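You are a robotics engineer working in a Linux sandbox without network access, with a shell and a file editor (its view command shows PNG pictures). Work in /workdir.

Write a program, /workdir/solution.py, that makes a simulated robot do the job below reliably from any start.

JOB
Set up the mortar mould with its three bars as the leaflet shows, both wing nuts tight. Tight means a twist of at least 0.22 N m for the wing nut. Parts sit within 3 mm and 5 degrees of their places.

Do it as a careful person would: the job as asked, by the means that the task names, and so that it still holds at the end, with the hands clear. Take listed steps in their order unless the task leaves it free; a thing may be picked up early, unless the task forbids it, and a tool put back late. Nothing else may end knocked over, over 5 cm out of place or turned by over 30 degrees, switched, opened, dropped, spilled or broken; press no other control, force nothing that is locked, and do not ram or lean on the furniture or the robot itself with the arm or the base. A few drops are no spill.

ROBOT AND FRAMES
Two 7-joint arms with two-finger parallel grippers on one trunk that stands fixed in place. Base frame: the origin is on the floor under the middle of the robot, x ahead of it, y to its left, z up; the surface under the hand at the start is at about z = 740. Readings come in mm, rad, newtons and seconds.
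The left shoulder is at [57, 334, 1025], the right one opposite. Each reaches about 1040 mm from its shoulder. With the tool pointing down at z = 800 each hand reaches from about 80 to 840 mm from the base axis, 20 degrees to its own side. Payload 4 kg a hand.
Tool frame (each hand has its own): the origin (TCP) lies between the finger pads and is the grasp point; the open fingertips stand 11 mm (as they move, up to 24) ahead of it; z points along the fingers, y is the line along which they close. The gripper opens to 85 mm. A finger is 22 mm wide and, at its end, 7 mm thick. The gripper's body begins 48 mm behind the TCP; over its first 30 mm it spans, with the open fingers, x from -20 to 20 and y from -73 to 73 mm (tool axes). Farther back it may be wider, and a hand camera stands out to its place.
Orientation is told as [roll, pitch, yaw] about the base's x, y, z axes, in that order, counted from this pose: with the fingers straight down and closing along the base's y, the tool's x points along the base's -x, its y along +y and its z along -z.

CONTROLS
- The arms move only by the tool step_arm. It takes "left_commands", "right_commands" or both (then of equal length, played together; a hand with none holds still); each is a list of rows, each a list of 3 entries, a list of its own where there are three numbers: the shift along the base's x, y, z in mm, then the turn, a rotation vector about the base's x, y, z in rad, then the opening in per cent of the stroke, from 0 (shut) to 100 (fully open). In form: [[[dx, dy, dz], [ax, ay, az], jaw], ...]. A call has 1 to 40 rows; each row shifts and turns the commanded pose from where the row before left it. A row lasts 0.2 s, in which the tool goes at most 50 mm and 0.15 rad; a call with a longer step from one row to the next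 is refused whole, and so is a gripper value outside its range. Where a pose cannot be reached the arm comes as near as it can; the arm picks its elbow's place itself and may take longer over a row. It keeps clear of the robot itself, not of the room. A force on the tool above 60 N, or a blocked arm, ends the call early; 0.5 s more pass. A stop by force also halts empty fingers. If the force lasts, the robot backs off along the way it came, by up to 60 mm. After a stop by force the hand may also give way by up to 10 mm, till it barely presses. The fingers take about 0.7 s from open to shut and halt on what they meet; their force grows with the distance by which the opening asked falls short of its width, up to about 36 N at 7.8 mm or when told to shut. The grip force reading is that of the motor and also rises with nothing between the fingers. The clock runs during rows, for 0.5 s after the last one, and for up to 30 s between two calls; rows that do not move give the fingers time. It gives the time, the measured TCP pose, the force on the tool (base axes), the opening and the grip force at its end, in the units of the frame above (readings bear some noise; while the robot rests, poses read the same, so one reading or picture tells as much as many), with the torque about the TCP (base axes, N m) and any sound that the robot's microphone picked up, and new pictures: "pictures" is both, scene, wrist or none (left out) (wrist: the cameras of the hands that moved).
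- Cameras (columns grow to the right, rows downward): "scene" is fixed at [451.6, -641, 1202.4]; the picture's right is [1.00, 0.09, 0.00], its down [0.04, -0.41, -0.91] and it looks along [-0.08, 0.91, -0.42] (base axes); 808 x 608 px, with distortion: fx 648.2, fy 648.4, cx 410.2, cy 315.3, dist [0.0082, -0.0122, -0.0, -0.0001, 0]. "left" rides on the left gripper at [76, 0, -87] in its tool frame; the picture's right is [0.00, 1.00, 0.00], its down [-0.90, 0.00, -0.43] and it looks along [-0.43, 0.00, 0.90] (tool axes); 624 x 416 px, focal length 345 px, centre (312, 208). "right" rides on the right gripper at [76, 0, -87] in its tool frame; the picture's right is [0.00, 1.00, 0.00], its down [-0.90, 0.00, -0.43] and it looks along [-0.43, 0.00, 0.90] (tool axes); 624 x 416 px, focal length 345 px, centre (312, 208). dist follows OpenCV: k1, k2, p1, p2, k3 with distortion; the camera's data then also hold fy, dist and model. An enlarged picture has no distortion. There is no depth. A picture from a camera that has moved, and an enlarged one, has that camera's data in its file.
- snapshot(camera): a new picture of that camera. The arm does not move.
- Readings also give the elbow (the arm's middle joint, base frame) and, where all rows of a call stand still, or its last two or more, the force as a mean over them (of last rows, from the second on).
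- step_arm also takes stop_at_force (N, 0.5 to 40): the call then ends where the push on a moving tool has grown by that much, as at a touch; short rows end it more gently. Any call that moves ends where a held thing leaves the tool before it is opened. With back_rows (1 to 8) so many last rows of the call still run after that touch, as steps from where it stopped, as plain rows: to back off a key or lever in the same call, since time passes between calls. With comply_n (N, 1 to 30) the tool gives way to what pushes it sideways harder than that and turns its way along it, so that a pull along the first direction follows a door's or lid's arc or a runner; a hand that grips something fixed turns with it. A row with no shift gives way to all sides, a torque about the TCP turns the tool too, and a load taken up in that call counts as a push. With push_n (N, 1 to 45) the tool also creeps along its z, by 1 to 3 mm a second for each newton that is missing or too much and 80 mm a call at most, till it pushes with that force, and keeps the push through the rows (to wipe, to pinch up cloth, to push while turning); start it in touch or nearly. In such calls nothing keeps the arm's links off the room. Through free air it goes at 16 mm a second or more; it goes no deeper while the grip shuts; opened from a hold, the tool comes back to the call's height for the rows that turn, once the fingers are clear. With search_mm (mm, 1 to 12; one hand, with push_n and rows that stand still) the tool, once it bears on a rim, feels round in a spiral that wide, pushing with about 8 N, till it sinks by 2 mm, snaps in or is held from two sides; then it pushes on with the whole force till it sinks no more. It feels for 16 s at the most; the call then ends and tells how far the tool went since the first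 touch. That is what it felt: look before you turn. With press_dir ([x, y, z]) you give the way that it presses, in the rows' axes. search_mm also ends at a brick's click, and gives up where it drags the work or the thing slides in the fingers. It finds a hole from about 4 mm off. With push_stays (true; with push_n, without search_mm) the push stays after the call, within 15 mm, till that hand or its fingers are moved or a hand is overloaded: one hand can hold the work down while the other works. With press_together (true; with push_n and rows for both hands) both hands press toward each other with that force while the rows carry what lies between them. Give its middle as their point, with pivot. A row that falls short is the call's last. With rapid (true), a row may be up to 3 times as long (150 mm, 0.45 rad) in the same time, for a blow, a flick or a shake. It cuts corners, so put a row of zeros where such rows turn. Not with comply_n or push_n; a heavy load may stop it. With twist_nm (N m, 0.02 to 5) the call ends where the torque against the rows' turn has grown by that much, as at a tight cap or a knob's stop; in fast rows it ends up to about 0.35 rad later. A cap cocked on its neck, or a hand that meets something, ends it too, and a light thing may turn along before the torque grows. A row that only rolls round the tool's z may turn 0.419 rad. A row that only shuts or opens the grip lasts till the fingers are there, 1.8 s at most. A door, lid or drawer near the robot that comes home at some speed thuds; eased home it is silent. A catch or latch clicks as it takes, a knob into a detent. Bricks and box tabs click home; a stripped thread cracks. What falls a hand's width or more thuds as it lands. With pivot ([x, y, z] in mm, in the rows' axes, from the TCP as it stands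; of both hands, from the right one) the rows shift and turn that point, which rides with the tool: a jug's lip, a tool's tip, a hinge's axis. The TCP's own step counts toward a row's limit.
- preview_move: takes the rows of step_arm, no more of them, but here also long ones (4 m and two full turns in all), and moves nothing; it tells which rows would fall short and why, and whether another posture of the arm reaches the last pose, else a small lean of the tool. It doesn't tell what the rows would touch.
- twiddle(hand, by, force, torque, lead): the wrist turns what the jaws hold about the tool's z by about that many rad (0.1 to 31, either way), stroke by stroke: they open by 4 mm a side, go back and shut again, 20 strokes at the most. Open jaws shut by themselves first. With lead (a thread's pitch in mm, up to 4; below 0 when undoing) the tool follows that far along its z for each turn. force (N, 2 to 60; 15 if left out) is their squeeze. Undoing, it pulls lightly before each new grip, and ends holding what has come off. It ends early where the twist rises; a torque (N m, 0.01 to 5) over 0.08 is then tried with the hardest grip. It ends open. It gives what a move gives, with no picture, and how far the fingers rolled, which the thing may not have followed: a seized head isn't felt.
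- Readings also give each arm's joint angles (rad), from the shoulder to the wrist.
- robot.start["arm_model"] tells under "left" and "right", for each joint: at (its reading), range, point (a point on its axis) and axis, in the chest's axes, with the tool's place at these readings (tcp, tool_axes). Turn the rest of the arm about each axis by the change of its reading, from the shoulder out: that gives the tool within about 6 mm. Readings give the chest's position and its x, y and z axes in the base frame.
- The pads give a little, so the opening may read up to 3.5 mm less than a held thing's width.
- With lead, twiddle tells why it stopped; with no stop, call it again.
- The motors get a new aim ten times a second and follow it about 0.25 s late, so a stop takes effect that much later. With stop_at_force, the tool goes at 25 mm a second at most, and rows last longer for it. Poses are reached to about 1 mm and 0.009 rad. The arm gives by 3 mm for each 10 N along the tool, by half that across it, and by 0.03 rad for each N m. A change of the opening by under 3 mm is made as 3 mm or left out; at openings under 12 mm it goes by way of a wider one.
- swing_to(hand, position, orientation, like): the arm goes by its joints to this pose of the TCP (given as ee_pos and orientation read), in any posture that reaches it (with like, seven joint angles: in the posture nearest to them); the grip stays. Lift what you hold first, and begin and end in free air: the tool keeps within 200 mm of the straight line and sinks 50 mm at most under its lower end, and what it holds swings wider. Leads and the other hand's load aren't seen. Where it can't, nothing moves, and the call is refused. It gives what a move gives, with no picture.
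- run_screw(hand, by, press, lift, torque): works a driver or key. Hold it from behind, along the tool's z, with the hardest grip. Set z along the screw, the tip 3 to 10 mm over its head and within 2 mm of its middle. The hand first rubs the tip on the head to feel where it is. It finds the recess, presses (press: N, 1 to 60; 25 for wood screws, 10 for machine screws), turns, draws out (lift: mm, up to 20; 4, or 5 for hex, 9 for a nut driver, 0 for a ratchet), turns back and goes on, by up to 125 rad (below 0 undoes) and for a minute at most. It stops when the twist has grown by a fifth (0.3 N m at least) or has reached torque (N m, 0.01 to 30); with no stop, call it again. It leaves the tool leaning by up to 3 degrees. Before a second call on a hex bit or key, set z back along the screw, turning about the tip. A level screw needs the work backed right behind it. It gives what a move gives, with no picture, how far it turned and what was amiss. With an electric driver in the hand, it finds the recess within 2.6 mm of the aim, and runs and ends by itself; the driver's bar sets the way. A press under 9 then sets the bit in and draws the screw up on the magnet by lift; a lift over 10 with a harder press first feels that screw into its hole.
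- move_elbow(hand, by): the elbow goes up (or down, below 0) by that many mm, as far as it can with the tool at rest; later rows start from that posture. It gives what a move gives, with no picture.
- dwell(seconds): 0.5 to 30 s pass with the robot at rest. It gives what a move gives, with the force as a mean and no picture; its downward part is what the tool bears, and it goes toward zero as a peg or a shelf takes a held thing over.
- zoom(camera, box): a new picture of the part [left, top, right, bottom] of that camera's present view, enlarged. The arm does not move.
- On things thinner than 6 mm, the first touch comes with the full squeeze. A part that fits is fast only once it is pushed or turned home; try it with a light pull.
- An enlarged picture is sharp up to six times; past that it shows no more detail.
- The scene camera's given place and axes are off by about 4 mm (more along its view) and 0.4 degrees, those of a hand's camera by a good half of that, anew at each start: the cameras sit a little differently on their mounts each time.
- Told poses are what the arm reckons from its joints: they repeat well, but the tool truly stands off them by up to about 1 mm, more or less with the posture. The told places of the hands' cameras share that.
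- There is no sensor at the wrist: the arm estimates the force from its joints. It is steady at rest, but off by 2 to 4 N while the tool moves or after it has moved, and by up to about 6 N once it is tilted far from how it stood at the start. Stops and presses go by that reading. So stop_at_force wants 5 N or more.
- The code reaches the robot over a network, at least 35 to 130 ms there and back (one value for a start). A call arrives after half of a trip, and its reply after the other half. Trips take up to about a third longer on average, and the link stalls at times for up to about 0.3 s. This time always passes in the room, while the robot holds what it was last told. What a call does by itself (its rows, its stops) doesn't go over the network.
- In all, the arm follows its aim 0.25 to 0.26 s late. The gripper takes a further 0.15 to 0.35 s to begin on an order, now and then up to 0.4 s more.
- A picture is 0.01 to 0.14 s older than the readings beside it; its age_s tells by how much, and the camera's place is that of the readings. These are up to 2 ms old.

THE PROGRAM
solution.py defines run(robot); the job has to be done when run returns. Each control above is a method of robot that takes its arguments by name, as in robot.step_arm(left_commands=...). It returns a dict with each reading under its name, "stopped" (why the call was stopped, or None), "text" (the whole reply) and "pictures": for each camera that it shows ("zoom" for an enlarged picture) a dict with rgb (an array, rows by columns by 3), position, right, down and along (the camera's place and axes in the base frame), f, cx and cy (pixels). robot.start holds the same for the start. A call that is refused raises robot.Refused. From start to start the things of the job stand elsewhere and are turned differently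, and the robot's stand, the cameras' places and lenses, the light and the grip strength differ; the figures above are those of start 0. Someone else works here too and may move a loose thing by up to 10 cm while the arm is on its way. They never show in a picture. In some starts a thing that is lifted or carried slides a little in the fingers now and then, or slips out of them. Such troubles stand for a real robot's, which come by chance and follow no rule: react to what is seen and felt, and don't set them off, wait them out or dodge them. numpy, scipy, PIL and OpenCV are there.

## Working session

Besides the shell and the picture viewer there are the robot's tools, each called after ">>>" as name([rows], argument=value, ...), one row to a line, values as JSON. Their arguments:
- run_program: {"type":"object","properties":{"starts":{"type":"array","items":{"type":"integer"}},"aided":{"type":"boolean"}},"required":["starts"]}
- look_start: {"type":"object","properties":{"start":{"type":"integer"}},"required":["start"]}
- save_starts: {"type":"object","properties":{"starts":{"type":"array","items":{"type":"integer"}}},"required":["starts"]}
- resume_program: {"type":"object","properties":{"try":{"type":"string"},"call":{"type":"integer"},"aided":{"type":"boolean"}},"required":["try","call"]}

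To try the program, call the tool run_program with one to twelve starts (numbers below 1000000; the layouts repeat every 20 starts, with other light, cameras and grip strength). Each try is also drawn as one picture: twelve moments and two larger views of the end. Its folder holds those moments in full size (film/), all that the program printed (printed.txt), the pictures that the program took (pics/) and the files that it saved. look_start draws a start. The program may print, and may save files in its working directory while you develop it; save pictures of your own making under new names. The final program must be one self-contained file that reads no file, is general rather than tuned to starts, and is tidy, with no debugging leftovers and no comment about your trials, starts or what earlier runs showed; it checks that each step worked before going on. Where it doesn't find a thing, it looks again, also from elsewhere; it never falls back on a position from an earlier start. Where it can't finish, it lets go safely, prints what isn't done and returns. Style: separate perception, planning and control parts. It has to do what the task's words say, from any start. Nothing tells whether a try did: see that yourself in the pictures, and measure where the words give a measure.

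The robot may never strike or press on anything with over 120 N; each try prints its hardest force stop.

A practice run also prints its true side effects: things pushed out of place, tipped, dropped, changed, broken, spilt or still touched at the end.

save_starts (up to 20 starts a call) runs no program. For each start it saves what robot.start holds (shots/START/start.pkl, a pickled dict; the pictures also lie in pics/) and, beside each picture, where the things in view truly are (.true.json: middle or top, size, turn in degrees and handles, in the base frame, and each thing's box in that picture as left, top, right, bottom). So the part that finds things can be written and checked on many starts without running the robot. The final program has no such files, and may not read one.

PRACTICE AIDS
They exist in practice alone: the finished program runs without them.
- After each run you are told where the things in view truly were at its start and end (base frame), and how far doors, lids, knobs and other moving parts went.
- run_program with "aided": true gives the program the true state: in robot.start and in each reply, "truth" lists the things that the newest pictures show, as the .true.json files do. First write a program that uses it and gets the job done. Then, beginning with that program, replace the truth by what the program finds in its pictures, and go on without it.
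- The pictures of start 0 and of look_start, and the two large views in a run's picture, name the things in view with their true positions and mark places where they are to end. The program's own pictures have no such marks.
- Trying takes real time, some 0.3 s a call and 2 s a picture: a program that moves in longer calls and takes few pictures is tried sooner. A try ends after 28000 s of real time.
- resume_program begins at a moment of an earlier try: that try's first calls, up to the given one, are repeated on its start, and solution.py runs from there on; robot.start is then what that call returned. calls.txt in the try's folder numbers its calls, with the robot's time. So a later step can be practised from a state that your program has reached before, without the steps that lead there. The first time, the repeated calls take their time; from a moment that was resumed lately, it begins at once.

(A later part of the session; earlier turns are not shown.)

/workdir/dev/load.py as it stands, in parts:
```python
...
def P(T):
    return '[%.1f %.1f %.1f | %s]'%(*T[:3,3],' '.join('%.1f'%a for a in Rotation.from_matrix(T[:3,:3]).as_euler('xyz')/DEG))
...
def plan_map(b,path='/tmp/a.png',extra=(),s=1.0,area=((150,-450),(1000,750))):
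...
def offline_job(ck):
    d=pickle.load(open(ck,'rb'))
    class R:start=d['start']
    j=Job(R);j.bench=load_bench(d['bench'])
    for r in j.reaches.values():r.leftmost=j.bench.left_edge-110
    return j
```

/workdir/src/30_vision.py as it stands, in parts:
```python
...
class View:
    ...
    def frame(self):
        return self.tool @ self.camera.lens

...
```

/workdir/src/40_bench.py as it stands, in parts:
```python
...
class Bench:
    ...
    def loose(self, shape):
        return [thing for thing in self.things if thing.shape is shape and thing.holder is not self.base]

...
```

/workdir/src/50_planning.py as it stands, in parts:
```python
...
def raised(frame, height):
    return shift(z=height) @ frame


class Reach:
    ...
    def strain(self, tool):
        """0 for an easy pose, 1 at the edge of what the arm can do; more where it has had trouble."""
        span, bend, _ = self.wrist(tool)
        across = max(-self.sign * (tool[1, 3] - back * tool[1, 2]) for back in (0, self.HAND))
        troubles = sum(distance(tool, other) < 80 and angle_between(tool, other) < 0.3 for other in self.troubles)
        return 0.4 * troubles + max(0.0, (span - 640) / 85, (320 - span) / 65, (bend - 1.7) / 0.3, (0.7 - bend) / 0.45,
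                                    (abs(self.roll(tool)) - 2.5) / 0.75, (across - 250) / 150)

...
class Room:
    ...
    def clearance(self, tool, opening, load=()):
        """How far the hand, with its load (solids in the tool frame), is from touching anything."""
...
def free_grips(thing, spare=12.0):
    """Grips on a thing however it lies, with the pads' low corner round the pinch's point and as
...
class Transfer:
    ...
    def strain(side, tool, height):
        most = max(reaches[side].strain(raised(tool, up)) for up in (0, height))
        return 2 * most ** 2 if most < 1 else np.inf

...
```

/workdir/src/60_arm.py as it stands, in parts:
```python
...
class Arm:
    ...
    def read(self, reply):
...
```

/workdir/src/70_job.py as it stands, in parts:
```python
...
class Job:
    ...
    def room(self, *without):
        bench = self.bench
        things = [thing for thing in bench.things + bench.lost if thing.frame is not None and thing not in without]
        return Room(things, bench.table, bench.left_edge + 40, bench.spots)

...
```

```bash
cd /workdir; W=210 ./lg runs/028_start16 | sed -n 20,75p
```

```text
49 159s plan 0.0s none wall
49 159s plan 0.1s none wall
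49 159s plan 0.2s wall left 1.76 grip[-4.9 -20.5 20.0 | -90.0 0.0 -30.0] 8
49 159s plan 0.1s none wall
49 159s plan 0.3s wall left 1.05 grip[15.2 0.0 28.8 | 180.0 40.0 0.0] 5
49 159s plan 0.2s wall left 0.61 grip[2.3 0.0 41.0 | 180.0 -10.0 180.0] 0
53 176s #6 follow wall sup 0.97 n192 [-0.1 -0.1 -0.2 0. -0.9 0. ]
53 176s #7 follow wall sup 0.56 n283 [ 0.1 0.2 -0.2 -0. 0.9 -0. ]
55 179s #8 follow wall sup 0.95 n174 [ 0.1 0.1 0. 0. -0.4 -0.1]
55 179s #9 follow wall sup 0.62 n232 [-0.1 -0.1 0. -0. 0.5 -0.1]
58 185s picked F[ 0.5 0.1 -8.1] M[ 0.03 0.34 -0.34] op40.0 q7 -2.08
61 198s #10 follow_load wall sup 0.93 n126 [-0.2 0.4 0. -0.5 2.1 1.4]
61 198s #11 follow_load wall sup 0.93 n126 [-0.2 0.4 0. -0.5 2.1 1.4]
63 200s #12 follow_load wall sup 0.94 n125 [ 0.1 -0.3 -0. -0.2 -0.2 3.7]
63 200s #13 follow_load wall sup 0.94 n125 [ 0.1 -0.3 -0. -0.2 -0.2 3.8]
67 206s set down wall [430.0 -222.7 834.0 | 120.0 90.0 0.0]
67 206s plan 0.3s wall left 0.13 grip[0.0 0.0 39.5 | 180.0 0.0 180.0] 0
70 214s #14 follow wall sup 0.92 n271 [ 0.6 -0.4 -0. 0.4 0.1 1.7]
70 214s #15 follow wall sup 0.80 n254 [-0.4 0.5 -0.2 -0. -0.1 1.4]
72 217s #16 follow wall sup 0.90 n229 [-0.3 -0.1 0.3 0.1 0.7 -1.7]
72 217s #17 follow wall sup 0.77 n235 [ 0.4 0.1 0.2 0. -0.2 -1.8]
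75 222s picked F[-0.4 0.4 -8.1] M[ 0.19 0.08 -0.1 ] op12.0 q7 1.47
77 231s #18 follow_load wall sup 0.93 n110 [-0.2 0.1 0.2 -0.3 5.1 -6.7]
77 231s #19 follow_load wall sup 0.93 n110 [-0.2 0.1 0.2 -0.3 5.1 -6.7]
77 231s #20 follow_mould mould sup 0.86 n97 [ 0.1 -0.1 -0.7 0. -0. 0.8]
80 234s #21 follow_load wall sup 0.94 n110 [-0. -0. 0. -0.1 0.3 -0.5]
80 234s #22 follow_load wall sup 0.94 n110 [-0. -0. 0. -0.1 0.3 -0.5]
80 234s #23 follow_mould mould sup 0.95 n89 [-0.2 -0.3 -0.7 0.1 0.1 0.5]
82 238s inserted [-0.3 -0.3 0.7 -6.9 2.3 0.6] F[ 0.3 0.4 -4.7] M[-0.06 0. -0.11] op12.0 q7 -1.29
86 242s #24 follow_mould mould sup 0.93 n237 [-0.2 0.2 -0.3 0.4 -0.8 -0.5]
86 242s #25 above_seat wall sup 0.94 n253 [-0.1 0.1 0.2 -0.1 0.2 -0.5]
86 242s #26 above_seat wall sup 0.94 n250 [-0.2 0. 0.5 -1.7 3.5 -0.5]
86 242s above_seat wall 0.25
86 242s == 1 a wall on its pins
86 242s plan 0.1s wall right 3.57 grip[-7.9 0.0 41.7 | 180.0 -30.0 -0.0] 0
89 254s #27 follow_mould mould sup 0.90 n616 [ 1.4 -0.4 -0.2 -0.1 -0.5 -2.4]
93 264s #28 follow wall sup 0.85 n193 [-0.3 -1.8 2.3 7. -0.1 -0.6]
93 264s #29 follow wall sup 0.72 n165 [ 0.2 1.9 1.8 -7.6 0.1 -0.6]
94 265s PRINT Setback with a wall on its pins: the hand met something on its way down to the wall.
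105 294s revise3 edge 735.00 3 views; lost ['wall']
105 294s accept wall 0.49 [407.3 -257.5 834.0 | -120.5 -90.0 0.0] | rejected 
105 294s revised in 6s; lost []
105 294s plan 0.1s wall right 3.80 grip[-7.9 0.0 41.7 | 180.0 -30.0 -0.0] 0
108 304s #30 follow wall sup 0.90 n181 [ 0.1 -0. 0.6 0.1 -0.1 -0.6]
108 304s #31 follow wall sup 0.82 n142 [-0.1 0.1 0.3 -0.3 0.1 -0.7]
109 307s PRINT Setback with a wall on its pins: the hand met something on its way down to the wall.
120 333s revise4 edge 735.00 3 views; lost ['wall']
120 333s accept wall 0.46 [407.3 -257.8 834.0 | -120.5 -90.0 0.0] | rejected 
120 333s revised in 6s; lost []
120 333s plan 0.1s wall right 3.78 grip[-7.9 0.0 41.7 | 180.0 -30.0 -0.0] 0
123 344s #32 follow wall sup 0.90 n180 [ 0.3 0. 0.6 -3.8 -0.2 -0.9]
123 344s #33 follow wall sup 0.81 n143 [-0.3 0.1 0.1 3.9 0.2 -0.9]
124 346s PRINT Setback with a wall on its pins: the hand met something on its way down to the wall.
135 373s revise5 edge 735.00 3 views; lost ['wall']
135 373s accept wall 0.49 [407.4 -258.0 834.0 | -120.5 -90.0 0.0] | rejected 
135 373s revised in 6s; lost []
```

```bash
cd /workdir; W=230 ./lg runs/028_start18 | awk '/== 8/{f=1} f' | head -90
```

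```text
294 660s == 8 a wing nut on its stud
294 660s plan 0.0s none wing nut/wing nut
294 660s plan 0.2s none wing nut/wing nut
294 660s plan 0.6s none wing nut/wing nut
294 660s drag wing nut [419.2 -24.9 747.6 | 90.0 0.0 173.2]
301 678s dragged to [388.6 0.8 747.6 | 90.0 0.0 173.2]
307 696s revise7 edge 680.00 3 views; lost ['wing nut']
307 696s accept wing nut 0.31 [411.1 -19.5 754.1 | 124.4 -1.6 172.8] | rejected 
307 696s revised in 6s; lost []
307 696s plan 0.0s none wing nut/wing nut
307 696s plan 0.1s none wing nut/wing nut
307 696s plan 0.8s wing nut right 2.17 grip[0.0 21.6 8.7 | -0.0 -70.6 90.0] 8
307 696s plan 0.0s none wing nut
307 696s plan 0.1s wing nut left 2.03 grip[0.0 17.5 26.3 | -180.0 -50.0 -90.0] 4
307 696s plan 0.0s wing nut left 0.00 grip[0.0 0.0 27.4 | 180.0 0.0 180.0] 0
311 719s #106 follow wing nut sup 0.82 n132 [-1. 0.5 0. -0.1 -5. 3.4]
313 722s #107 follow wing nut sup 0.78 n121 [-0.1 -0.5 0.2 -0.3 -8.2 5.5]
315 726s PRINT Setback with a wing nut on its stud: the fingers missed the wing nut.
327 756s revise8 edge 680.00 3 views; lost ['wing nut']
327 756s accept wing nut 0.29 [407.1 -25.3 748.4 | -89.9 -18.3 26.5] | rejected 
327 756s revised in 6s; lost []
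327 756s plan 0.0s none wing nut/wing nut
327 756s plan 0.1s none wing nut/wing nut
327 756s plan 0.3s none wing nut/wing nut
327 756s drag wing nut [684.4 95.0 747.7 | 90.0 0.0 -26.6]
336 790s dragged to [704.4 129.7 747.7 | 90.0 0.0 -26.6]
343 810s revise9 edge 680.00 3 views; lost ['wing nut']
343 810s accept wing nut 0.33 [696.0 129.3 748.5 | 90.3 19.0 -18.8] | rejected 
343 810s revised in 5s; lost []
343 810s plan 0.0s none wing nut/wing nut
343 810s plan 0.0s none wing nut/wing nut
343 810s plan 0.8s wing nut right 3.71 grip[-13.6 15.2 9.0 | 90.0 0.0 59.0] 51
343 810s plan 0.0s none wing nut
343 810s plan 0.1s wing nut right 2.49 grip[0.0 18.2 23.1 | 180.0 -60.0 -90.0] 54
343 810s plan 0.0s wing nut right 0.01 grip[0.0 0.0 27.4 | 180.0 0.0 180.0] 0
347 831s #108 follow wing nut sup 0.84 n148 [ 1.4 -0.1 0.7 0.4 -0.8 -0. ]
347 831s #109 follow wing nut sup 0.82 n156 [ 1.5 -0. 0.7 0.4 -0.8 0. ]
347 831s #110 follow wing nut sup 0.78 n164 [ 1.7 -0.2 0.7 0. 0.6 -0. ]
347 831s #111 follow wing nut sup 0.80 n168 [ 2.4 -0.6 0.7 0.1 1.8 -0. ]
347 831s #112 follow wing nut sup 0.75 n176 [ 0.5 -1.1 0.7 0.1 0.1 0. ]
347 831s #113 follow wing nut sup 0.85 n151 [ 2.8 -1.3 0.7 -2.5 -7.1 0. ]
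349 834s #114 follow wing nut sup 0.77 n174 [ 0.5 0.1 0. -5.3 15.6 -0.1]
349 834s #115 follow wing nut sup 0.77 n180 [ 0.5 -0.2 0. -4.2 11.7 -0.1]
349 834s #116 follow wing nut sup 0.72 n163 [-0.4 -0.5 0.1 -2.7 15.9 -0.1]
349 834s #117 follow wing nut sup 0.79 n160 [ 1.1 0.2 0. 0. 13.2 -0.1]
349 834s #118 follow wing nut sup 0.75 n168 [-1.2 -0.6 0.1 3.1 17.2 -0.1]
349 834s #119 follow wing nut sup 0.81 n154 [ 1.7 -0.1 0. 0.9 2.4 -0. ]
349 834s PRINT Setback with a wing nut on its stud: the wing nut is not where it was.
355 847s plan 0.0s none wing nut/wing nut
355 847s plan 0.0s none wing nut/wing nut
355 847s plan 0.3s wing nut left 2.55 grip[4.6 18.6 9.0 | 90.0 0.0 -5.0] 0
355 847s plan 0.0s none wing nut
355 847s plan 0.1s wing nut right 2.25 grip[0.0 17.5 26.3 | 180.0 -50.0 -90.0] 54
355 847s plan 0.0s wing nut right 0.01 grip[0.0 0.0 27.4 | 180.0 0.0 180.0] 0
358 855s #120 follow wing nut sup 0.59 n143 [ 0.4 -0.8 -0.5 4. 11. -0. ]
358 855s #121 follow wing nut sup 0.84 n108 [-2.5 -1. -0.5 0. -0.2 -0. ]
358 855s #122 follow wing nut sup 0.84 n108 [-2.6 -0.3 -0.5 -0.6 3.2 -0. ]
358 855s #123 follow wing nut sup 0.80 n99 [-2.5 0.4 -0.5 0. 3. -0. ]
358 855s #124 follow wing nut sup 0.66 n130 [-2.5 0.7 -0.5 -0.1 -0.8 -0. ]
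358 855s #125 follow wing nut sup 0.59 n143 [ 0.4 -0.8 -0.5 4. 10.9 -0. ]
358 855s PRINT Setback with a wing nut on its stud: the wing nut is not where it was.
361 861s plan 0.0s none wing nut/wing nut
361 861s plan 0.0s none wing nut/wing nut
361 861s plan 0.7s wing nut right 4.37 grip[-13.5 14.7 9.0 | 90.0 0.0 60.0] 51
361 861s plan 0.0s none wing nut
361 861s plan 0.1s wing nut right 2.49 grip[0.0 18.2 23.1 | 180.0 -60.0 -90.0] 54
361 861s plan 0.0s wing nut right 0.01 grip[0.0 0.0 27.4 | 180.0 0.0 180.0] 0
364 868s #126 follow wing nut sup 0.82 n107 [ 1. 0.1 0. -0.6 1.7 -0. ]
364 868s #127 follow wing nut sup 0.82 n107 [ 1. 0.1 0. -0.6 1.7 -0. ]
364 868s #128 follow wing nut sup 0.74 n114 [ 1.5 -0. 0.1 -0.6 3.4 -0. ]
364 868s #129 follow wing nut sup 0.74 n126 [ 1.7 -0.4 0.2 -0. 3.5 -0. ]
364 868s #130 follow wing nut sup 0.71 n126 [-0.2 -0.6 0.1 1.2 7. -0. ]
364 868s #131 follow wing nut sup 0.79 n102 [ 2.3 -1.1 0.1 -1.1 -3.1 0. ]
366 871s #132 follow wing nut sup 0.77 n133 [ 0.3 -0.3 0.4 -0.2 0.7 -0. ]
366 871s #133 follow wing nut sup 0.77 n133 [ 0.2 -0.3 0.4 -0.2 0.8 -0. ]
366 871s #134 follow wing nut sup 0.68 n112 [ 0.5 -0.3 0.4 0.3 -1.7 -0. ]
366 871s #135 follow wing nut sup 0.62 n107 [-1.3 -0.7 0.5 -0. 3.9 -0. ]
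366 871s #136 follow wing nut sup 0.66 n123 [-1.3 -0.4 0.4 0. 0.2 -0. ]
366 871s #137 follow wing nut sup 0.77 n103 [ 1.2 -0.5 0.4 0.4 1.3 -0. ]
368 875s PRINT Setback with a wing nut on its stud: the fingers missed the wing nut.
380 904s revise10 edge 680.00 3 views; lost ['wing nut']
380 904s accept wing nut 0.32 [693.1 127.6 748.4 | 90.0 6.3 -19.2] | rejected 
380 904s revised in 5s; lost []
380 904s plan 0.0s none wing nut/wing nut
380 904s plan 0.2s wing nut right 2.48 grip[-0.0 19.9 30.8 | 180.0 45.0 90.0] 1
380 904s plan 0.0s wing nut left 0.00 grip[0.0 0.0 27.4 | 180.0 0.0 180.0] 0
385 925s #138 follow wing nut sup 0.81 n109 [ 1.7 -0.1 1. 0.2 -2.3 -0. ]
385 925s #139 follow wing nut sup 0.77 n105 [ 1.7 0.5 0.8 -2.5 6.8 0. ]
385 925s #140 follow wing nut sup 0.84 n117 [ 1.7 0.1 1. -0.5 2.7 -0. ]
385 925s #141 follow wing nut sup 0.78 n112 [ 1.8 -0.5 0.7 0. -1.7 -0. ]
```

```bash
cd /workdir; cat > /tmp/t2.py <<'E'
exec(open('/workdir/dev/load.py').read())
j=offline_job('/workdir/runs/028_start18/ck_8.pkl');b=j.bench
plan_map(b)
for n in b.loose(NUT):
    print(P(n.frame));room=j.room(n)
    for g in free_grips(n):
        t=n.frame@g.hold
        print('  ',P(g.hold),'w',g.width,'cost %.1f'%g.cost,'lean %.0f'%(np.degrees(np.arccos(-t[2,2]))),'clear',[round(room.clearance(raised(t,u),o),1) for u,o in((0,g.width),(0,g.opening),(20,g.opening))],[round(r.strain(t),2) for r in j.reaches.values()])
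E
python3 /tmp/t2.py
```

```text
[419.2 -24.9 747.6 | 90.0 0.0 173.2]
   [0.0 15.7 19.5 | 0.0 -90.0 90.0] w 39.6 cost 0.5 lean 0 clear [np.float64(0.6), np.float64(2.5), np.float64(22.5)] [np.float64(0.02), np.float64(0.05)]
   [0.0 17.8 21.2 | -180.0 -75.0 -90.0] w 39.6 cost 0.5 lean 15 clear [np.float64(0.6), np.float64(2.4), np.float64(21.6)] [np.float64(0.6), 0.0]
   [0.0 17.8 17.8 | 0.0 -75.0 90.0] w 39.6 cost 0.5 lean 15 clear [np.float64(0.6), np.float64(2.4), np.float64(22.4)] [np.float64(0.17), np.float64(0.82)]
   [0.0 18.2 23.1 | -180.0 -60.0 -90.0] w 39.6 cost 0.5 lean 30 clear [np.float64(0.6), np.float64(2.2), np.float64(14.6)] [np.float64(0.68), 0.0]
   [-0.0 18.2 15.9 | 0.0 -60.0 90.0] w 39.6 cost 0.5 lean 30 clear [np.float64(0.6), np.float64(2.2), np.float64(22.2)] [np.float64(0.26), np.float64(0.97)]
   [0.0 17.5 26.3 | -180.0 -50.0 -90.0] w 39.6 cost 0.5 lean 40 clear [np.float64(0.5), np.float64(0.5), np.float64(8.3)] [np.float64(0.39), np.float64(0.24)]
   [0.0 17.5 12.7 | 0.0 -50.0 90.0] w 39.6 cost 0.5 lean 40 clear [np.float64(0.6), np.float64(2.1), np.float64(22.1)] [np.float64(0.27), np.float64(0.63)]
   [0.0 16.8 27.9 | -180.0 -45.0 -90.0] w 39.6 cost 0.5 lean 45 clear [np.float64(-3.2), np.float64(-3.2), np.float64(3.0)] [np.float64(0.2), np.float64(0.47)]
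   [0.0 16.8 11.1 | 0.0 -45.0 90.0] w 39.6 cost 0.5 lean 45 clear [np.float64(0.6), np.float64(1.9), np.float64(21.9)] [np.float64(0.26), np.float64(0.8)]
   [0.0 16.0 29.3 | -180.0 -40.0 -90.0] w 39.6 cost 0.5 lean 50 clear [np.float64(-14.6), np.float64(-14.6), np.float64(-0.9)] [0.0, np.float64(0.77)]
   [0.0 16.0 9.7 | 0.0 -40.0 90.0] w 39.6 cost 0.5 lean 50 clear [np.float64(0.6), np.float64(1.8), np.float64(21.8)] [np.float64(0.43), np.float64(0.78)]
   [0.0 14.4 31.2 | -180.0 -32.0 -90.0] w 39.6 cost 0.5 lean 58 clear [np.float64(-32.5), np.float64(-32.5), np.float64(-16.1)] [0.0, np.float64(1.62)]
   [-0.0 14.4 7.8 | 0.0 -32.0 90.0] w 39.6 cost 0.5 lean 58 clear [np.float64(0.6), np.float64(1.6), np.float64(21.6)] [np.float64(0.93), np.float64(0.64)]
   [0.0 15.7 19.5 | -0.0 90.0 -90.0] w 39.6 cost 0.5 lean 0 clear [np.float64(0.6), np.float64(2.5), np.float64(22.5)] [np.float64(0.02), np.float64(0.22)]
   [0.0 17.8 17.8 | 0.0 75.0 -90.0] w 39.6 cost 0.5 lean 15 clear [np.float64(0.6), np.float64(2.4), np.float64(22.4)] [0.0, np.float64(0.82)]
   [0.0 17.8 21.2 | 180.0 75.0 90.0] w 39.6 cost 0.5 lean 15 clear [np.float64(0.6), np.float64(2.4), np.float64(22.4)] [np.float64(0.6), np.float64(0.37)]
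   [-0.0 18.2 15.9 | 0.0 60.0 -90.0] w 39.6 cost 0.5 lean 30 clear [np.float64(0.6), np.float64(2.2), np.float64(22.2)] [0.0, np.float64(0.97)]
   [0.0 18.2 23.1 | 180.0 60.0 90.0] w 39.6 cost 0.5 lean 30 clear [np.float64(0.6), np.float64(2.2), np.float64(22.2)] [np.float64(0.68), np.float64(0.42)]
   [0.0 17.5 12.7 | 0.0 50.0 -90.0] w 39.6 cost 0.5 lean 40 clear [np.float64(0.6), np.float64(2.1), np.float64(22.1)] [np.float64(0.01), np.float64(0.51)]
   [0.0 17.5 26.3 | 180.0 50.0 90.0] w 39.6 cost 0.5 lean 40 clear [np.float64(0.6), np.float64(2.1), np.float64(18.2)] [np.float64(0.39), np.float64(0.4)]
   [0.0 16.8 11.1 | 0.0 45.0 -90.0] w 39.6 cost 0.5 lean 45 clear [np.float64(-3.2), np.float64(-3.2), np.float64(16.8)] [np.float64(0.22), np.float64(0.25)]
   [0.0 16.8 27.9 | 180.0 45.0 90.0] w 39.6 cost 0.5 lean 45 clear [np.float64(0.6), np.float64(1.9), np.float64(12.9)] [np.float64(0.35), np.float64(0.47)]
   [0.0 16.0 9.7 | 0.0 40.0 -90.0] w 39.6 cost 0.5 lean 50 clear [np.float64(-14.6), np.float64(-14.6), np.float64(5.4)] [np.float64(0.43), 0.0]
   [0.0 16.0 29.3 | 180.0 40.0 90.0] w 39.6 cost 0.5 lean 50 clear [np.float64(0.2), np.float64(0.2), np.float64(7.9)] [np.float64(0.49), np.float64(0.77)]
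   [-0.0 14.4 7.8 | 0.0 32.0 -90.0] w 39.6 cost 0.5 lean 58 clear [np.float64(-32.5), np.float64(-32.5), np.float64(-12.5)] [np.float64(0.93), 0.0]
   [0.0 14.4 31.2 | -180.0 32.0 90.0] w 39.6 cost 0.5 lean 58 clear [np.float64(-1.4), np.float64(-1.4), np.float64(-0.6)] [np.float64(0.66), np.float64(1.62)]
   [-0.0 17.4 9.0 | -90.0 0.0 -180.0] w 18.0 cost 0.5 lean 0 clear [np.float64(0.6), np.float64(1.2), np.float64(21.2)] [0.0, np.float64(0.08)]
   [-2.1 19.4 9.0 | -90.0 0.0 -165.0] w 18.0 cost 0.5 lean 15 clear [np.float64(0.6), np.float64(1.2), np.float64(21.2)] [0.0, 0.0]
   [2.1 19.4 9.0 | -90.0 0.0 165.0] w 18.0 cost 0.5 lean 15 clear [np.float64(0.6), np.float64(1.2), np.float64(21.2)] [np.float64(0.49), np.float64(0.39)]
   [-4.4 19.6 9.0 | -90.0 0.0 -150.0] w 18.0 cost 0.5 lean 30 clear [np.float64(0.6), np.float64(1.1), np.float64(21.1)] [0.0, 0.0]
   [4.4 19.6 9.0 | -90.0 0.0 150.0] w 18.0 cost 0.5 lean 30 clear [np.float64(0.6), np.float64(1.1), np.float64(21.1)] [np.float64(0.29), np.float64(0.11)]
   [-7.9 18.8 9.0 | -90.0 0.0 -140.0] w 18.0 cost 0.5 lean 40 clear [np.float64(-8.0), np.float64(-8.0), np.float64(7.2)] [np.float64(0.46), np.float64(0.0)]
   [7.9 18.8 9.0 | -90.0 0.0 140.0] w 18.0 cost 0.5 lean 40 clear [np.float64(0.6), np.float64(1.1), np.float64(21.1)] [np.float64(0.4), np.float64(0.38)]
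   [-9.5 18.0 9.0 | -90.0 0.0 -135.0] w 18.0 cost 0.5 lean 45 clear [np.float64(-14.1), np.float64(-14.1), np.float64(0.1)] [np.float64(0.7), np.float64(0.22)]
   [9.5 18.0 9.0 | -90.0 0.0 135.0] w 18.0 cost 0.5 lean 45 clear [np.float64(0.6), np.float64(1.0), np.float64(21.0)] [np.float64(0.57), np.float64(0.53)]
   [-11.1 17.1 9.0 | -90.0 0.0 -130.0] w 18.0 cost 0.5 lean 50 clear [np.float64(-18.4), np.float64(-18.4), np.float64(-10.8)] [np.float64(1.07), np.float64(0.44)]
   [11.1 17.1 9.0 | -90.0 0.0 130.0] w 18.0 cost 0.5 lean 50 clear [np.float64(0.6), np.float64(1.0), np.float64(21.0)] [np.float64(0.71), np.float64(0.65)]
   [-13.1 15.3 9.0 | -90.0 0.0 -122.0] w 18.0 cost 0.5 lean 58 clear [np.float64(-34.3), np.float64(-34.3), np.float64(-30.3)] [np.float64(2.14), np.float64(0.87)]
   [13.1 15.3 9.0 | -90.0 0.0 122.0] w 18.0 cost 0.5 lean 58 clear [np.float64(0.6), np.float64(0.9), np.float64(20.9)] [np.float64(0.82), np.float64(0.81)]
   [-0.0 17.4 9.0 | 90.0 0.0 0.0] w 18.0 cost 0.5 lean 0 clear [np.float64(0.6), np.float64(1.2), np.float64(21.2)] [0.0, np.float64(0.08)]
   [2.1 19.4 9.0 | 90.0 0.0 -15.0] w 18.0 cost 0.5 lean 15 clear [np.float64(0.6), np.float64(1.2), np.float64(21.2)] [np.float64(0.49), np.float64(0.39)]
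   [-2.1 19.4 9.0 | 90.0 0.0 15.0] w 18.0 cost 0.5 lean 15 clear [np.float64(0.6), np.float64(1.2), np.float64(21.2)] [np.float64(0.03), 0.0]
   [4.4 19.6 9.0 | 90.0 0.0 -30.0] w 18.0 cost 0.5 lean 30 clear [np.float64(0.6), np.float64(1.1), np.float64(21.1)] [np.float64(0.29), np.float64(0.11)]
   [-4.4 19.6 9.0 | 90.0 0.0 30.0] w 18.0 cost 0.5 lean 30 clear [np.float64(0.6), np.float64(1.1), np.float64(21.1)] [np.float64(0.17), np.float64(0.05)]
   [7.9 18.8 9.0 | 90.0 0.0 -40.0] w 18.0 cost 0.5 lean 40 clear [np.float64(0.6), np.float64(1.1), np.float64(21.1)] [0.0, 0.0]
   [-7.9 18.8 9.0 | 90.0 0.0 40.0] w 18.0 cost 0.5 lean 40 clear [np.float64(0.6), np.float64(1.1), np.float64(15.4)] [np.float64(0.46), np.float64(0.1)]
   [9.5 18.0 9.0 | 90.0 0.0 -45.0] w 18.0 cost 0.5 lean 45 clear [np.float64(-2.0), np.float64(-2.0), np.float64(18.0)] [0.0, 0.0]
   [-9.5 18.0 9.0 | 90.0 0.0 45.0] w 18.0 cost 0.5 lean 45 clear [np.float64(0.6), np.float64(1.0), np.float64(14.2)] [np.float64(0.7), np.float64(0.22)]
   [11.1 17.1 9.0 | 90.0 0.0 -50.0] w 18.0 cost 0.5 lean 50 clear [np.float64(-13.5), np.float64(-13.5), np.float64(6.5)] [0.0, 0.0]
   [-11.1 17.1 9.0 | 90.0 0.0 50.0] w 18.0 cost 0.5 lean 50 clear [np.float64(0.6), np.float64(1.0), np.float64(6.8)] [np.float64(1.07), np.float64(0.44)]
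   [13.1 15.3 9.0 | 90.0 0.0 -58.0] w 18.0 cost 0.5 lean 58 clear [np.float64(-31.6), np.float64(-31.6), np.float64(-11.6)] [0.0, 0.0]
   [-13.1 15.3 9.0 | 90.0 0.0 58.0] w 18.0 cost 0.5 lean 58 clear [np.float64(-7.2), np.float64(-7.2), np.float64(5.7)] [np.float64(2.14), np.float64(0.87)]
[681.5 97.1 747.7 | 90.0 0.0 -25.9]
   [0.0 15.7 19.5 | -0.0 -90.0 90.0] w 39.6 cost 0.5 lean 0 clear [np.float64(0.8), np.float64(2.7), np.float64(22.7)] [np.float64(0.3), np.float64(1.22)]
   [0.0 17.8 21.2 | -180.0 -75.0 -90.0] w 39.6 cost 0.5 lean 15 clear [np.float64(0.7), np.float64(2.6), np.float64(10.4)] [np.float64(0.3), np.float64(0.39)]
   [0.0 17.8 17.8 | -0.0 -75.0 90.0] w 39.6 cost 0.5 lean 15 clear [np.float64(0.7), np.float64(2.6), np.float64(22.6)] [np.float64(0.41), np.float64(2.05)]
   [0.0 18.2 23.1 | -180.0 -60.0 -90.0] w 39.6 cost 0.5 lean 30 clear [np.float64(-21.5), np.float64(-21.5), np.float64(-12.9)] [np.float64(0.4), np.float64(0.45)]
   [0.0 18.2 15.9 | -0.0 -60.0 90.0] w 39.6 cost 0.5 lean 30 clear [np.float64(0.7), np.float64(2.4), np.float64(22.4)] [np.float64(0.6), np.float64(2.85)]
   [0.0 17.5 26.3 | -180.0 -50.0 -90.0] w 39.6 cost 0.5 lean 40 clear [np.float64(-23.0), np.float64(-23.0), np.float64(-24.0)] [np.float64(0.52), np.float64(0.79)]
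   [0.0 17.5 12.7 | 0.0 -50.0 90.0] w 39.6 cost 0.5 lean 40 clear [np.float64(0.7), np.float64(2.2), np.float64(22.2)] [np.float64(0.78), np.float64(3.36)]
   [0.0 16.8 27.9 | -180.0 -45.0 -90.0] w 39.6 cost 0.5 lean 45 clear [np.float64(-22.5), np.float64(-22.5), np.float64(-26.1)] [np.float64(0.6), np.float64(0.75)]
   [0.0 16.8 11.1 | -0.0 -45.0 90.0] w 39.6 cost 0.5 lean 45 clear [np.float64(0.7), np.float64(2.1), np.float64(22.1)] [np.float64(0.88), np.float64(3.6)]
   [0.0 16.0 29.3 | -180.0 -40.0 -90.0] w 39.6 cost 0.5 lean 50 clear [np.float64(-26.4), np.float64(-26.4), np.float64(-24.6)] [np.float64(0.68), np.float64(0.59)]
   [0.0 16.0 9.7 | -0.0 -40.0 90.0] w 39.6 cost 0.5 lean 50 clear [np.float64(0.7), np.float64(2.0), np.float64(22.0)] [np.float64(0.99), np.float64(3.83)]
   [0.0 14.4 31.2 | -180.0 -32.0 -90.0] w 39.6 cost 0.5 lean 58 clear [np.float64(-32.3), np.float64(-32.3), np.float64(-26.0)] [np.float64(0.83), np.float64(0.21)]
   [0.0 14.4 7.8 | 0.0 -32.0 90.0] w 39.6 cost 0.5 lean 58 clear [np.float64(0.7), np.float64(1.7), np.float64(21.7)] [np.float64(1.17), np.float64(4.16)]
   [0.0 15.7 19.5 | 0.0 90.0 -90.0] w 39.6 cost 0.5 lean 0 clear [np.float64(0.8), np.float64(2.7), np.float64(22.7)] [np.float64(0.3), np.float64(1.22)]
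   [0.0 17.8 17.8 | 0.0 75.0 -90.0] w 39.6 cost 0.5 lean 15 clear [np.float64(0.7), np.float64(2.6), np.float64(22.6)] [np.float64(0.41), np.float64(2.05)]
   [0.0 17.8 21.2 | 180.0 75.0 90.0] w 39.6 cost 0.5 lean 15 clear [np.float64(0.7), np.float64(2.6), np.float64(22.6)] [np.float64(0.3), np.float64(0.39)]
   [0.0 18.2 15.9 | 0.0 60.0 -90.0] w 39.6 cost 0.5 lean 30 clear [np.float64(0.7), np.float64(2.4), np.float64(22.4)] [np.float64(0.6), np.float64(2.85)]
   [0.0 18.2 23.1 | 180.0 60.0 90.0] w 39.6 cost 0.5 lean 30 clear [np.float64(0.7), np.float64(2.4), np.float64(22.4)] [np.float64(0.4), np.float64(0.45)]
   [0.0 17.5 12.7 | 0.0 50.0 -90.0] w 39.6 cost 0.5 lean 40 clear [np.float64(0.7), np.float64(2.2), np.float64(22.2)] [np.float64(0.78), np.float64(3.36)]
   [0.0 17.5 26.3 | 180.0 50.0 90.0] w 39.6 cost 0.5 lean 40 clear [np.float64(0.7), np.float64(2.2), np.float64(22.2)] [np.float64(0.52), np.float64(0.79)]
   [0.0 16.8 11.1 | 0.0 45.0 -90.0] w 39.6 cost 0.5 lean 45 clear [np.float64(-3.1), np.float64(-3.1), np.float64(16.9)] [np.float64(0.88), np.float64(3.6)]
   [0.0 16.8 27.9 | 180.0 45.0 90.0] w 39.6 cost 0.5 lean 45 clear [np.float64(0.7), np.float64(2.1), np.float64(16.7)] [np.float64(0.6), np.float64(0.75)]
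   [0.0 16.0 9.7 | 0.0 40.0 -90.0] w 39.6 cost 0.5 lean 50 clear [np.float64(-14.4), np.float64(-14.4), np.float64(5.6)] [np.float64(0.99), np.float64(3.83)]
   [0.0 16.0 29.3 | 180.0 40.0 90.0] w 39.6 cost 0.5 lean 50 clear [np.float64(-9.3), np.float64(-9.3), np.float64(5.5)] [np.float64(0.68), np.float64(0.59)]
   [0.0 14.4 7.8 | 0.0 32.0 -90.0] w 39.6 cost 0.5 lean 58 clear [np.float64(-32.3), np.float64(-32.3), np.float64(-12.3)] [np.float64(1.17), np.float64(4.16)]
   [0.0 14.4 31.2 | 180.0 32.0 90.0] w 39.6 cost 0.5 lean 58 clear [np.float64(-22.0), np.float64(-22.0), np.float64(-14.4)] [np.float64(0.83), np.float64(0.3)]
   [-0.0 17.4 9.0 | -90.0 0.0 -180.0] w 18.0 cost 0.5 lean 0 clear [np.float64(0.7), np.float64(1.4), np.float64(21.4)] [np.float64(0.83), np.float64(1.32)]
   [-2.1 19.4 9.0 | -90.0 0.0 -165.0] w 18.0 cost 0.5 lean 15 clear [np.float64(0.7), np.float64(1.3), np.float64(12.3)] [np.float64(0.72), np.float64(0.88)]
   [2.1 19.4 9.0 | -90.0 0.0 165.0] w 18.0 cost 0.5 lean 15 clear [np.float64(0.7), np.float64(1.3), np.float64(21.3)] [np.float64(1.27), np.float64(1.83)]
   [-4.4 19.6 9.0 | -90.0 -0.0 -150.0] w 18.0 cost 0.5 lean 30 clear [np.float64(-9.0), np.float64(-9.0), np.float64(-2.3)] [np.float64(1.25), np.float64(0.54)]
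   [4.4 19.6 9.0 | -90.0 0.0 150.0] w 18.0 cost 0.5 lean 30 clear [np.float64(0.7), np.float64(1.3), np.float64(21.3)] [np.float64(2.16), np.float64(2.37)]
   [-7.9 18.8 9.0 | -90.0 0.0 -140.0] w 18.0 cost 0.5 lean 40 clear [np.float64(-19.8), np.float64(-19.8), np.float64(-15.7)] [np.float64(0.95), np.float64(0.39)]
   [7.9 18.8 9.0 | -90.0 0.0 140.0] w 18.0 cost 0.5 lean 40 clear [np.float64(-10.6), np.float64(-10.6), np.float64(1.8)] [np.float64(2.72), np.float64(2.73)]
   [-9.5 18.0 9.0 | -90.0 0.0 -135.0] w 18.0 cost 0.5 lean 45 clear [np.float64(-20.8), np.float64(-20.8), np.float64(-20.4)] [np.float64(0.57), np.float64(0.34)]
   [9.5 18.0 9.0 | -90.0 0.0 135.0] w 18.0 cost 0.5 lean 45 clear [np.float64(-17.3), np.float64(-17.3), np.float64(-24.4)] [np.float64(2.98), np.float64(2.91)]
   [-11.1 17.1 9.0 | -90.0 0.0 -130.0] w 18.0 cost 0.5 lean 50 clear [np.float64(-19.6), np.float64(-19.6), np.float64(-24.3)] [np.float64(0.17), np.float64(0.31)]
   [11.1 17.1 9.0 | -90.0 0.0 130.0] w 18.0 cost 0.5 lean 50 clear [np.float64(-24.2), np.float64(-24.2), np.float64(-26.7)] [np.float64(3.23), np.float64(3.08)]
   [-13.1 15.3 9.0 | -90.0 -0.0 -122.0] w 18.0 cost 0.5 lean 58 clear [np.float64(-34.0), np.float64(-34.0), np.float64(-23.5)] [0.0, np.float64(0.31)]
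   [13.1 15.3 9.0 | -90.0 0.0 122.0] w 18.0 cost 0.5 lean 58 clear [np.float64(-34.4), np.float64(-34.4), np.float64(-33.6)] [np.float64(3.59), np.float64(3.35)]
   [-0.0 17.4 9.0 | 90.0 0.0 0.0] w 18.0 cost 0.5 lean 0 clear [np.float64(0.7), np.float64(1.4), np.float64(21.4)] [np.float64(0.31), np.float64(1.32)]
   [2.1 19.4 9.0 | 90.0 0.0 -15.0] w 18.0 cost 0.5 lean 15 clear [np.float64(0.7), np.float64(1.3), np.float64(16.9)] [np.float64(1.27), np.float64(1.83)]
   [-2.1 19.4 9.0 | 90.0 0.0 15.0] w 18.0 cost 0.5 lean 15 clear [np.float64(0.7), np.float64(1.3), np.float64(21.3)] [np.float64(0.18), np.float64(0.88)]
   [4.4 19.6 9.0 | 90.0 0.0 -30.0] w 18.0 cost 0.5 lean 30 clear [np.float64(-16.1), np.float64(-16.1), np.float64(-6.1)] [np.float64(2.16), np.float64(2.37)]
   [-4.4 19.6 9.0 | 90.0 0.0 30.0] w 18.0 cost 0.5 lean 30 clear [np.float64(0.7), np.float64(1.3), np.float64(21.3)] [np.float64(1.25), np.float64(0.54)]
   [7.9 18.8 9.0 | 90.0 0.0 -40.0] w 18.0 cost 0.5 lean 40 clear [np.float64(-41.3), np.float64(-41.3), np.float64(-31.3)] [np.float64(2.72), np.float64(2.73)]
   [-7.9 18.8 9.0 | 90.0 0.0 40.0] w 18.0 cost 0.5 lean 40 clear [np.float64(0.7), np.float64(1.2), np.float64(21.2)] [np.float64(0.95), np.float64(0.39)]
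   [9.5 18.0 9.0 | 90.0 0.0 -45.0] w 18.0 cost 0.5 lean 45 clear [np.float64(-49.2), np.float64(-49.2), np.float64(-46.2)] [np.float64(2.98), np.float64(2.91)]
   [-9.5 18.0 9.0 | 90.0 0.0 45.0] w 18.0 cost 0.5 lean 45 clear [np.float64(0.7), np.float64(1.2), np.float64(21.2)] [np.float64(0.57), np.float64(0.34)]
   [11.1 17.1 9.0 | 90.0 0.0 -50.0] w 18.0 cost 0.5 lean 50 clear [np.float64(-58.2), np.float64(-58.2), np.float64(-48.8)] [np.float64(3.23), np.float64(3.08)]
   [-11.1 17.1 9.0 | 90.0 0.0 50.0] w 18.0 cost 0.5 lean 50 clear [np.float64(0.7), np.float64(1.1), np.float64(17.0)] [np.float64(0.55), np.float64(0.31)]
   [13.1 15.3 9.0 | 90.0 0.0 -58.0] w 18.0 cost 0.5 lean 58 clear [np.float64(-39.6), np.float64(-39.6), np.float64(-58.0)] [np.float64(3.59), np.float64(3.35)]
   [-13.1 15.3 9.0 | 90.0 0.0 58.0] w 18.0 cost 0.5 lean 58 clear [np.float64(-14.7), np.float64(-14.7), np.float64(0.3)] [np.float64(0.6), np.float64(0.31)]
```

```bash
cd /workdir; grep -n '! step_arm' runs/028_start16/log.txt | sed -e 's/: the force.*tool got//' | sed -n 3,7p | cut -c1-200; echo; W=260 ./lg runs/028_start19 | awk '/== 9/{f=1} f' | grep -v '#' | head -60
```

```text
67:109 307s   ! step_arm stopped in row 7 (right hand) [] [419.6, -268.4, 949.1] [-3.4, -1.6, 0.5] False
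75:124 346s   ! step_arm stopped in row 7 (right hand) [] [419.0, -269.2, 949.1] [-2.8, 0.0, 0.4] False
83:139 386s   ! step_arm stopped in row 7 (right hand) [] [419.4, -268.5, 948.8] [-2.6, -1.1, 1.0] False
91:154 426s   ! step_arm stopped in row 7 (right hand) [] [418.7, -269.2, 948.8] [-3.8, 0.1, 0.4] False
99:169 465s   ! step_arm stopped in row 7 (right hand) [] [419.5, -268.7, 949.0] [-3.6, -0.8, 1.2] False

359 848s == 9 a wing nut on its stud
359 848s plan 0.0s none wing nut
359 848s plan 0.1s none wing nut
359 848s plan 2.5s wing nut right 2.48 grip[0.0 15.7 19.5 | 0.0 90.0 -90.0] 13
359 848s plan 0.0s none wing nut
359 848s plan 0.1s wing nut right 2.04 grip[-0.0 17.5 26.3 | -180.0 -50.0 -90.0] 18
359 848s plan 0.0s none wing nut
359 848s plan 0.2s wing nut right 2.04 grip[-0.0 17.5 26.3 | -180.0 -50.0 -90.0] 30
359 848s plan 0.0s wing nut left 1.47 grip[0.0 0.0 27.4 | 180.0 0.0 180.0] 0
363 863s PRINT Setback with a wing nut on its stud: the wing nut is not where it was.
366 870s plan 0.0s none wing nut
366 870s plan 0.3s none wing nut
366 870s plan 0.5s wing nut right 1.98 grip[1.3 19.5 9.0 | -90.0 0.0 -175.0] 16
366 870s plan 0.0s none wing nut
366 870s plan 0.1s wing nut right 2.26 grip[-0.0 17.5 26.3 | 180.0 -50.0 -90.0] 18
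366 870s plan 0.0s none wing nut
366 870s plan 0.1s wing nut right 2.26 grip[-0.0 17.5 26.3 | 180.0 -50.0 -90.0] 30
366 870s plan 0.0s wing nut left 1.47 grip[0.0 0.0 27.4 | 180.0 0.0 180.0] 0
369 876s PRINT Setback with a wing nut on its stud: the wing nut is not where it was.
372 883s plan 0.0s none wing nut
372 883s plan 0.1s none wing nut
372 883s plan 0.2s none wing nut
372 883s drag wing nut [615.9 -248.0 747.0 | 90.0 0.0 -116.2]
379 905s dragged to [655.9 -248.0 747.0 | 90.0 0.0 -116.2]
386 920s revise6 edge 590.00 3 views; lost ['wing nut']
386 920s accept wing nut 0.27 [636.2 -262.6 749.3 | 90.7 21.0 -123.1] | rejected wing nut 0.26
386 920s revised in 6s; lost []
386 920s plan 0.0s none wing nut
386 920s plan 0.0s none wing nut
386 920s plan 1.4s wing nut right 2.83 grip[-4.9 18.3 9.0 | -90.0 -0.0 -174.0] 15
386 920s plan 0.0s none wing nut
386 920s plan 0.1s wing nut right 2.53 grip[0.0 18.2 23.1 | 180.0 -60.0 -90.0] 18
386 920s plan 0.0s none wing nut
386 920s plan 0.1s wing nut right 2.57 grip[0.0 18.2 23.1 | 180.0 -60.0 -90.0] 26
386 920s plan 0.0s wing nut left 1.47 grip[0.0 0.0 27.4 | 180.0 0.0 180.0] 0
394 944s picked F[-0.3 2.2 -0.2] M[-0.2 -0.1 0.19] op17.2 q7 1.09
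402 961s set down wing nut [529.4 -420.0 748.4 | 90.0 0.0 90.0]
402 961s plan 0.0s none wing nut
402 961s plan 0.1s wing nut right 2.55 grip[0.0 18.2 23.1 | 180.0 -60.0 -90.0] 30
402 961s plan 0.0s none wing nut
402 961s plan 0.1s wing nut right 2.57 grip[0.0 18.2 23.1 | 180.0 -60.0 -90.0] 38
402 961s plan 0.0s wing nut left 1.47 grip[0.0 0.0 27.4 | 180.0 0.0 180.0] 0
404 966s preview right hand would fall short: row 29, 30, 31, 32, 33 (row 29: the arm would meet the other arm; short by 7.0 mm and 0.035 rad; no clear posture reaches the last pose from here; it does with the tool turned by [0.122, 0.0, 0.227] rad about the b
404 966s PRINT Setback with a wing nut on its stud: the right arm cannot go that way with the wing nut.
405 969s ! step_arm None ['right hand out of reach, approached as far as the arm can: row 6 (row 6: joint 6 at its end (1 is at the shoulder); short by 32.0 mm and 0.0 rad)'] [549.0, -421.1, 1004.8] [2.6, -0.7, 3.5] [-0.103, 0.911, 0.129, 0.686, 0.002, 2.053, 
407 973s plan 0.0s none wing nut
407 973s plan 0.1s wing nut right 3.18 grip[0.0 18.2 23.1 | 180.0 -60.0 -90.0] 30
407 973s plan 0.0s none wing nut
407 973s plan 0.1s wing nut right 3.20 grip[0.0 18.2 23.1 | 180.0 -60.0 -90.0] 24
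407 973s plan 0.0s none wing nut
407 973s plan 0.2s wing nut right 3.26 grip[0.0 18.2 23.1 | 180.0 -60.0 -90.0] 28
407 973s plan 0.0s none wing nut
407 973s plan 0.2s wing nut right 3.35 grip[0.0 18.2 23.1 | 180.0 -60.0 -90.0] 7
407 973s plan 0.0s none wing nut
407 973s plan 0.2s wing nut right 3.36 grip[0.0 18.2 23.1 | 180.0 -60.0 -90.0] 6
407 973s plan 0.0s none wing nut
407 973s plan 0.2s wing nut right 3.39 grip[0.0 18.2 23.1 | 180.0 -60.0 -90.0] 35
407 973s plan 0.0s wing nut left 1.47 grip[0.0 0.0 27.4 | 180.0 0.0 180.0] 0
408 976s ! step_arm None ['right hand out of reach, approached as far as the arm can: row 8 (row 8: joint 6 at its end (1 is at the shoulder); short by 13.0 mm and 0.052 rad)'] [537.5, -423.6, 1040.8] [2.4, -0.9, 3.4] [-0.082, 0.822, 0.209, 0.731, -0.042, 2.04
408 976s PRINT Setback with a wing nut on its stud: the right arm stopped: out of reach.
```

```bash
cd /workdir; cat /tmp/m.py; python3 /tmp/m.py runs/028_start16 28 30; ls runs/028_start16/film
```

```text
import sys,cv2,numpy as np
d=sys.argv[1];ims=[]
for n in sys.argv[2:]:
    im=cv2.imread(f'{d}/dbg/{int(n):03d}.jpg');im=cv2.resize(im,(780,520));cv2.putText(im,n,(5,20),0,.7,(0,0,255),2);ims.append(im)
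if len(ims)%2:ims.append(ims[0]*0)
cv2.imwrite('/tmp/a.png',np.vstack([np.hstack(ims[i:i+2]) for i in range(0,len(ims),2)]))
00_0s.png
01_21s.png
02_47s.png
03_103s.png
04_142s.png
05_185s.png
06_248s.png
07_294s.png
08_368s.png
09_435s.png
10_553s.png
11_633s.png
```

View /workdir/runs/028_start16/film/07_294s.png

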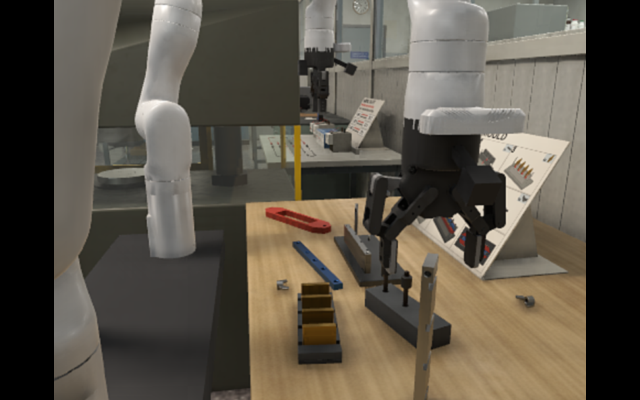

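```bash
cd /workdir; W=330 ./lg runs/028_start19 | awk '/== 9/{f=1} f' | grep -E '! |preview|PRINT' | tail -17 | cut -c1-330 | head -9;  W=500 ./lg runs/028_start19 | grep preview; W=330 ./lg runs/028_start14 | grep -E -B2 'blocked|out of reach|preview' | grep -v 'plan 0'
```

```text
404 966s PRINT Setback with a wing nut on its stud: the right arm cannot go that way with the wing nut.
405 969s ! step_arm None ['right hand out of reach, approached as far as the arm can: row 6 (row 6: joint 6 at its end (1 is at the shoulder); short by 32.0 mm and 0.0 rad)'] [549.0, -421.1, 1004.8] [2.6, -0.7, 3.5] [-0.103, 0.911, 0.129, 0.686, 0.002, 2.053, 0.208]
408 976s ! step_arm None ['right hand out of reach, approached as far as the arm can: row 8 (row 8: joint 6 at its end (1 is at the shoulder); short by 13.0 mm and 0.052 rad)'] [537.5, -423.6, 1040.8] [2.4, -0.9, 3.4] [-0.082, 0.822, 0.209, 0.731, -0.042, 2.049, 0.269]
408 976s PRINT Setback with a wing nut on its stud: the right arm stopped: out of reach.
411 984s ! step_arm None ['right hand out of reach, approached as far as the arm can: row 8 (row 8: joint 6 at its end (1 is at the shoulder); short by 14.0 mm and 0.052 rad)'] [536.0, -424.1, 1040.2] [3.0, 0.7, 1.4] [-0.136, 0.82, 0.063, 0.733, 0.037, 2.047, 0.216]
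411 984s PRINT Setback with a wing nut on its stud: the right arm stopped: out of reach.
414 992s ! step_arm None ['right hand out of reach, approached as far as the arm can: row 8 (row 8: joint 6 at its end (1 is at the shoulder); short by 14.0 mm and 0.052 rad)'] [536.0, -423.8, 1039.5] [1.3, -1.3, 1.0] [-0.133, 0.822, 0.056, 0.733, 0.049, 2.049, 0.211]
414 992s PRINT Setback with a wing nut on its stud: the right arm stopped: out of reach.
417 999s ! step_arm None ['right hand out of reach, approached as far as the arm can: row 8 (row 8: joint 6 at its end (1 is at the shoulder); short by 13.0 mm and 0.07 rad)'] [537.4, -423.9, 1041.1] [2.6, -0.7, 1.8] [-0.14, 0.82, 0.045, 0.728, 0.049, 2.047, 0.204]
404 966s preview right hand would fall short: row 29, 30, 31, 32, 33 (row 29: the arm would meet the other arm; short by 7.0 mm and 0.035 rad; no clear posture reaches the last pose from here; it does with the tool turned by [0.122, 0.0, 0.227] rad about the base axes)
295 742s search ['the left tool went since the first touch: [-0.2, 1.9, -5.2]', 'stopped in row 3 (left hand): it sank and bears again, or is held from two sides; the commanded pose is now the measured one'] [575.1, 12.4, 802.0]
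295 742s inserted [ -0.8 1.8 -2.5 -14. -6.4 0.1] F[-0.6 2.5 2.1] M[-0.32 -0.13 0.02] op8.2 q7 0.86
298 748s ! step_arm stopped in row 3 (left hand): the arm was blocked (hand on something outside); the commanded pose is now the measured one [] [553.7, 21.9, 800.7] [-1.2, 1.5, -1.6] False
298 748s PRINT Setback with a divider in its grooves: the left arm stopped: stopped in row 3 (left hand): the arm was blocked (hand on something outside); the commanded pose is now the measured one.
--
390 975s plan 1.1s bar guide right 8.78 grip[-81.9 0.0 23.3 | 180.0 -58.7 -0.0] 0
394 1000s preview right hand would fall short: row 10, 11, 12, 13 (row 10: the arm would meet the other arm; short by 25.0 mm and 0.0 rad; no clear posture reaches the last pose from here; it does with the tool turned by [0.14, 0.0, 0.227] rad about the base axes)
--
403 1026s #105 follow bar guide sup 0.82 n244 [-0.2 0.5 0.3 0. -0.4 -2. ]
406 1031s picked F[-1.7 -0.4 -1.9] M[ 0. 0.01 -0.1 ] op17.9 q7 -3.04
407 1039s ! step_arm stopped in row 30 (left hand): the arm was blocked (upper arm on something outside); the commanded pose is now the measured one [] [429.0, 163.4, 1003.3] [-2.0, -0.3, -0.9] False
407 1039s PRINT Setback with the bar guide: the left arm stopped: stopped in row 30 (left hand): the arm was blocked (upper arm on something outside); the commanded pose is now the measured one.
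--
468 1223s ! step_arm None ['right hand out of reach, approached as far as the arm can: row 28 (row 28: joint 5, 7 at its end (1 is at the shoulder); short by 9.0 mm and 0.14 rad)'] [619.9, -325.2, 930.9] [-2.8, -0.3, -1.0] [-0.497, 0.482, -0.524, 2.138, 3.039, 0.213, 3.079]
468 1223s PRINT Setback with a wing nut on its stud: the right arm stopped: out of reach.
```

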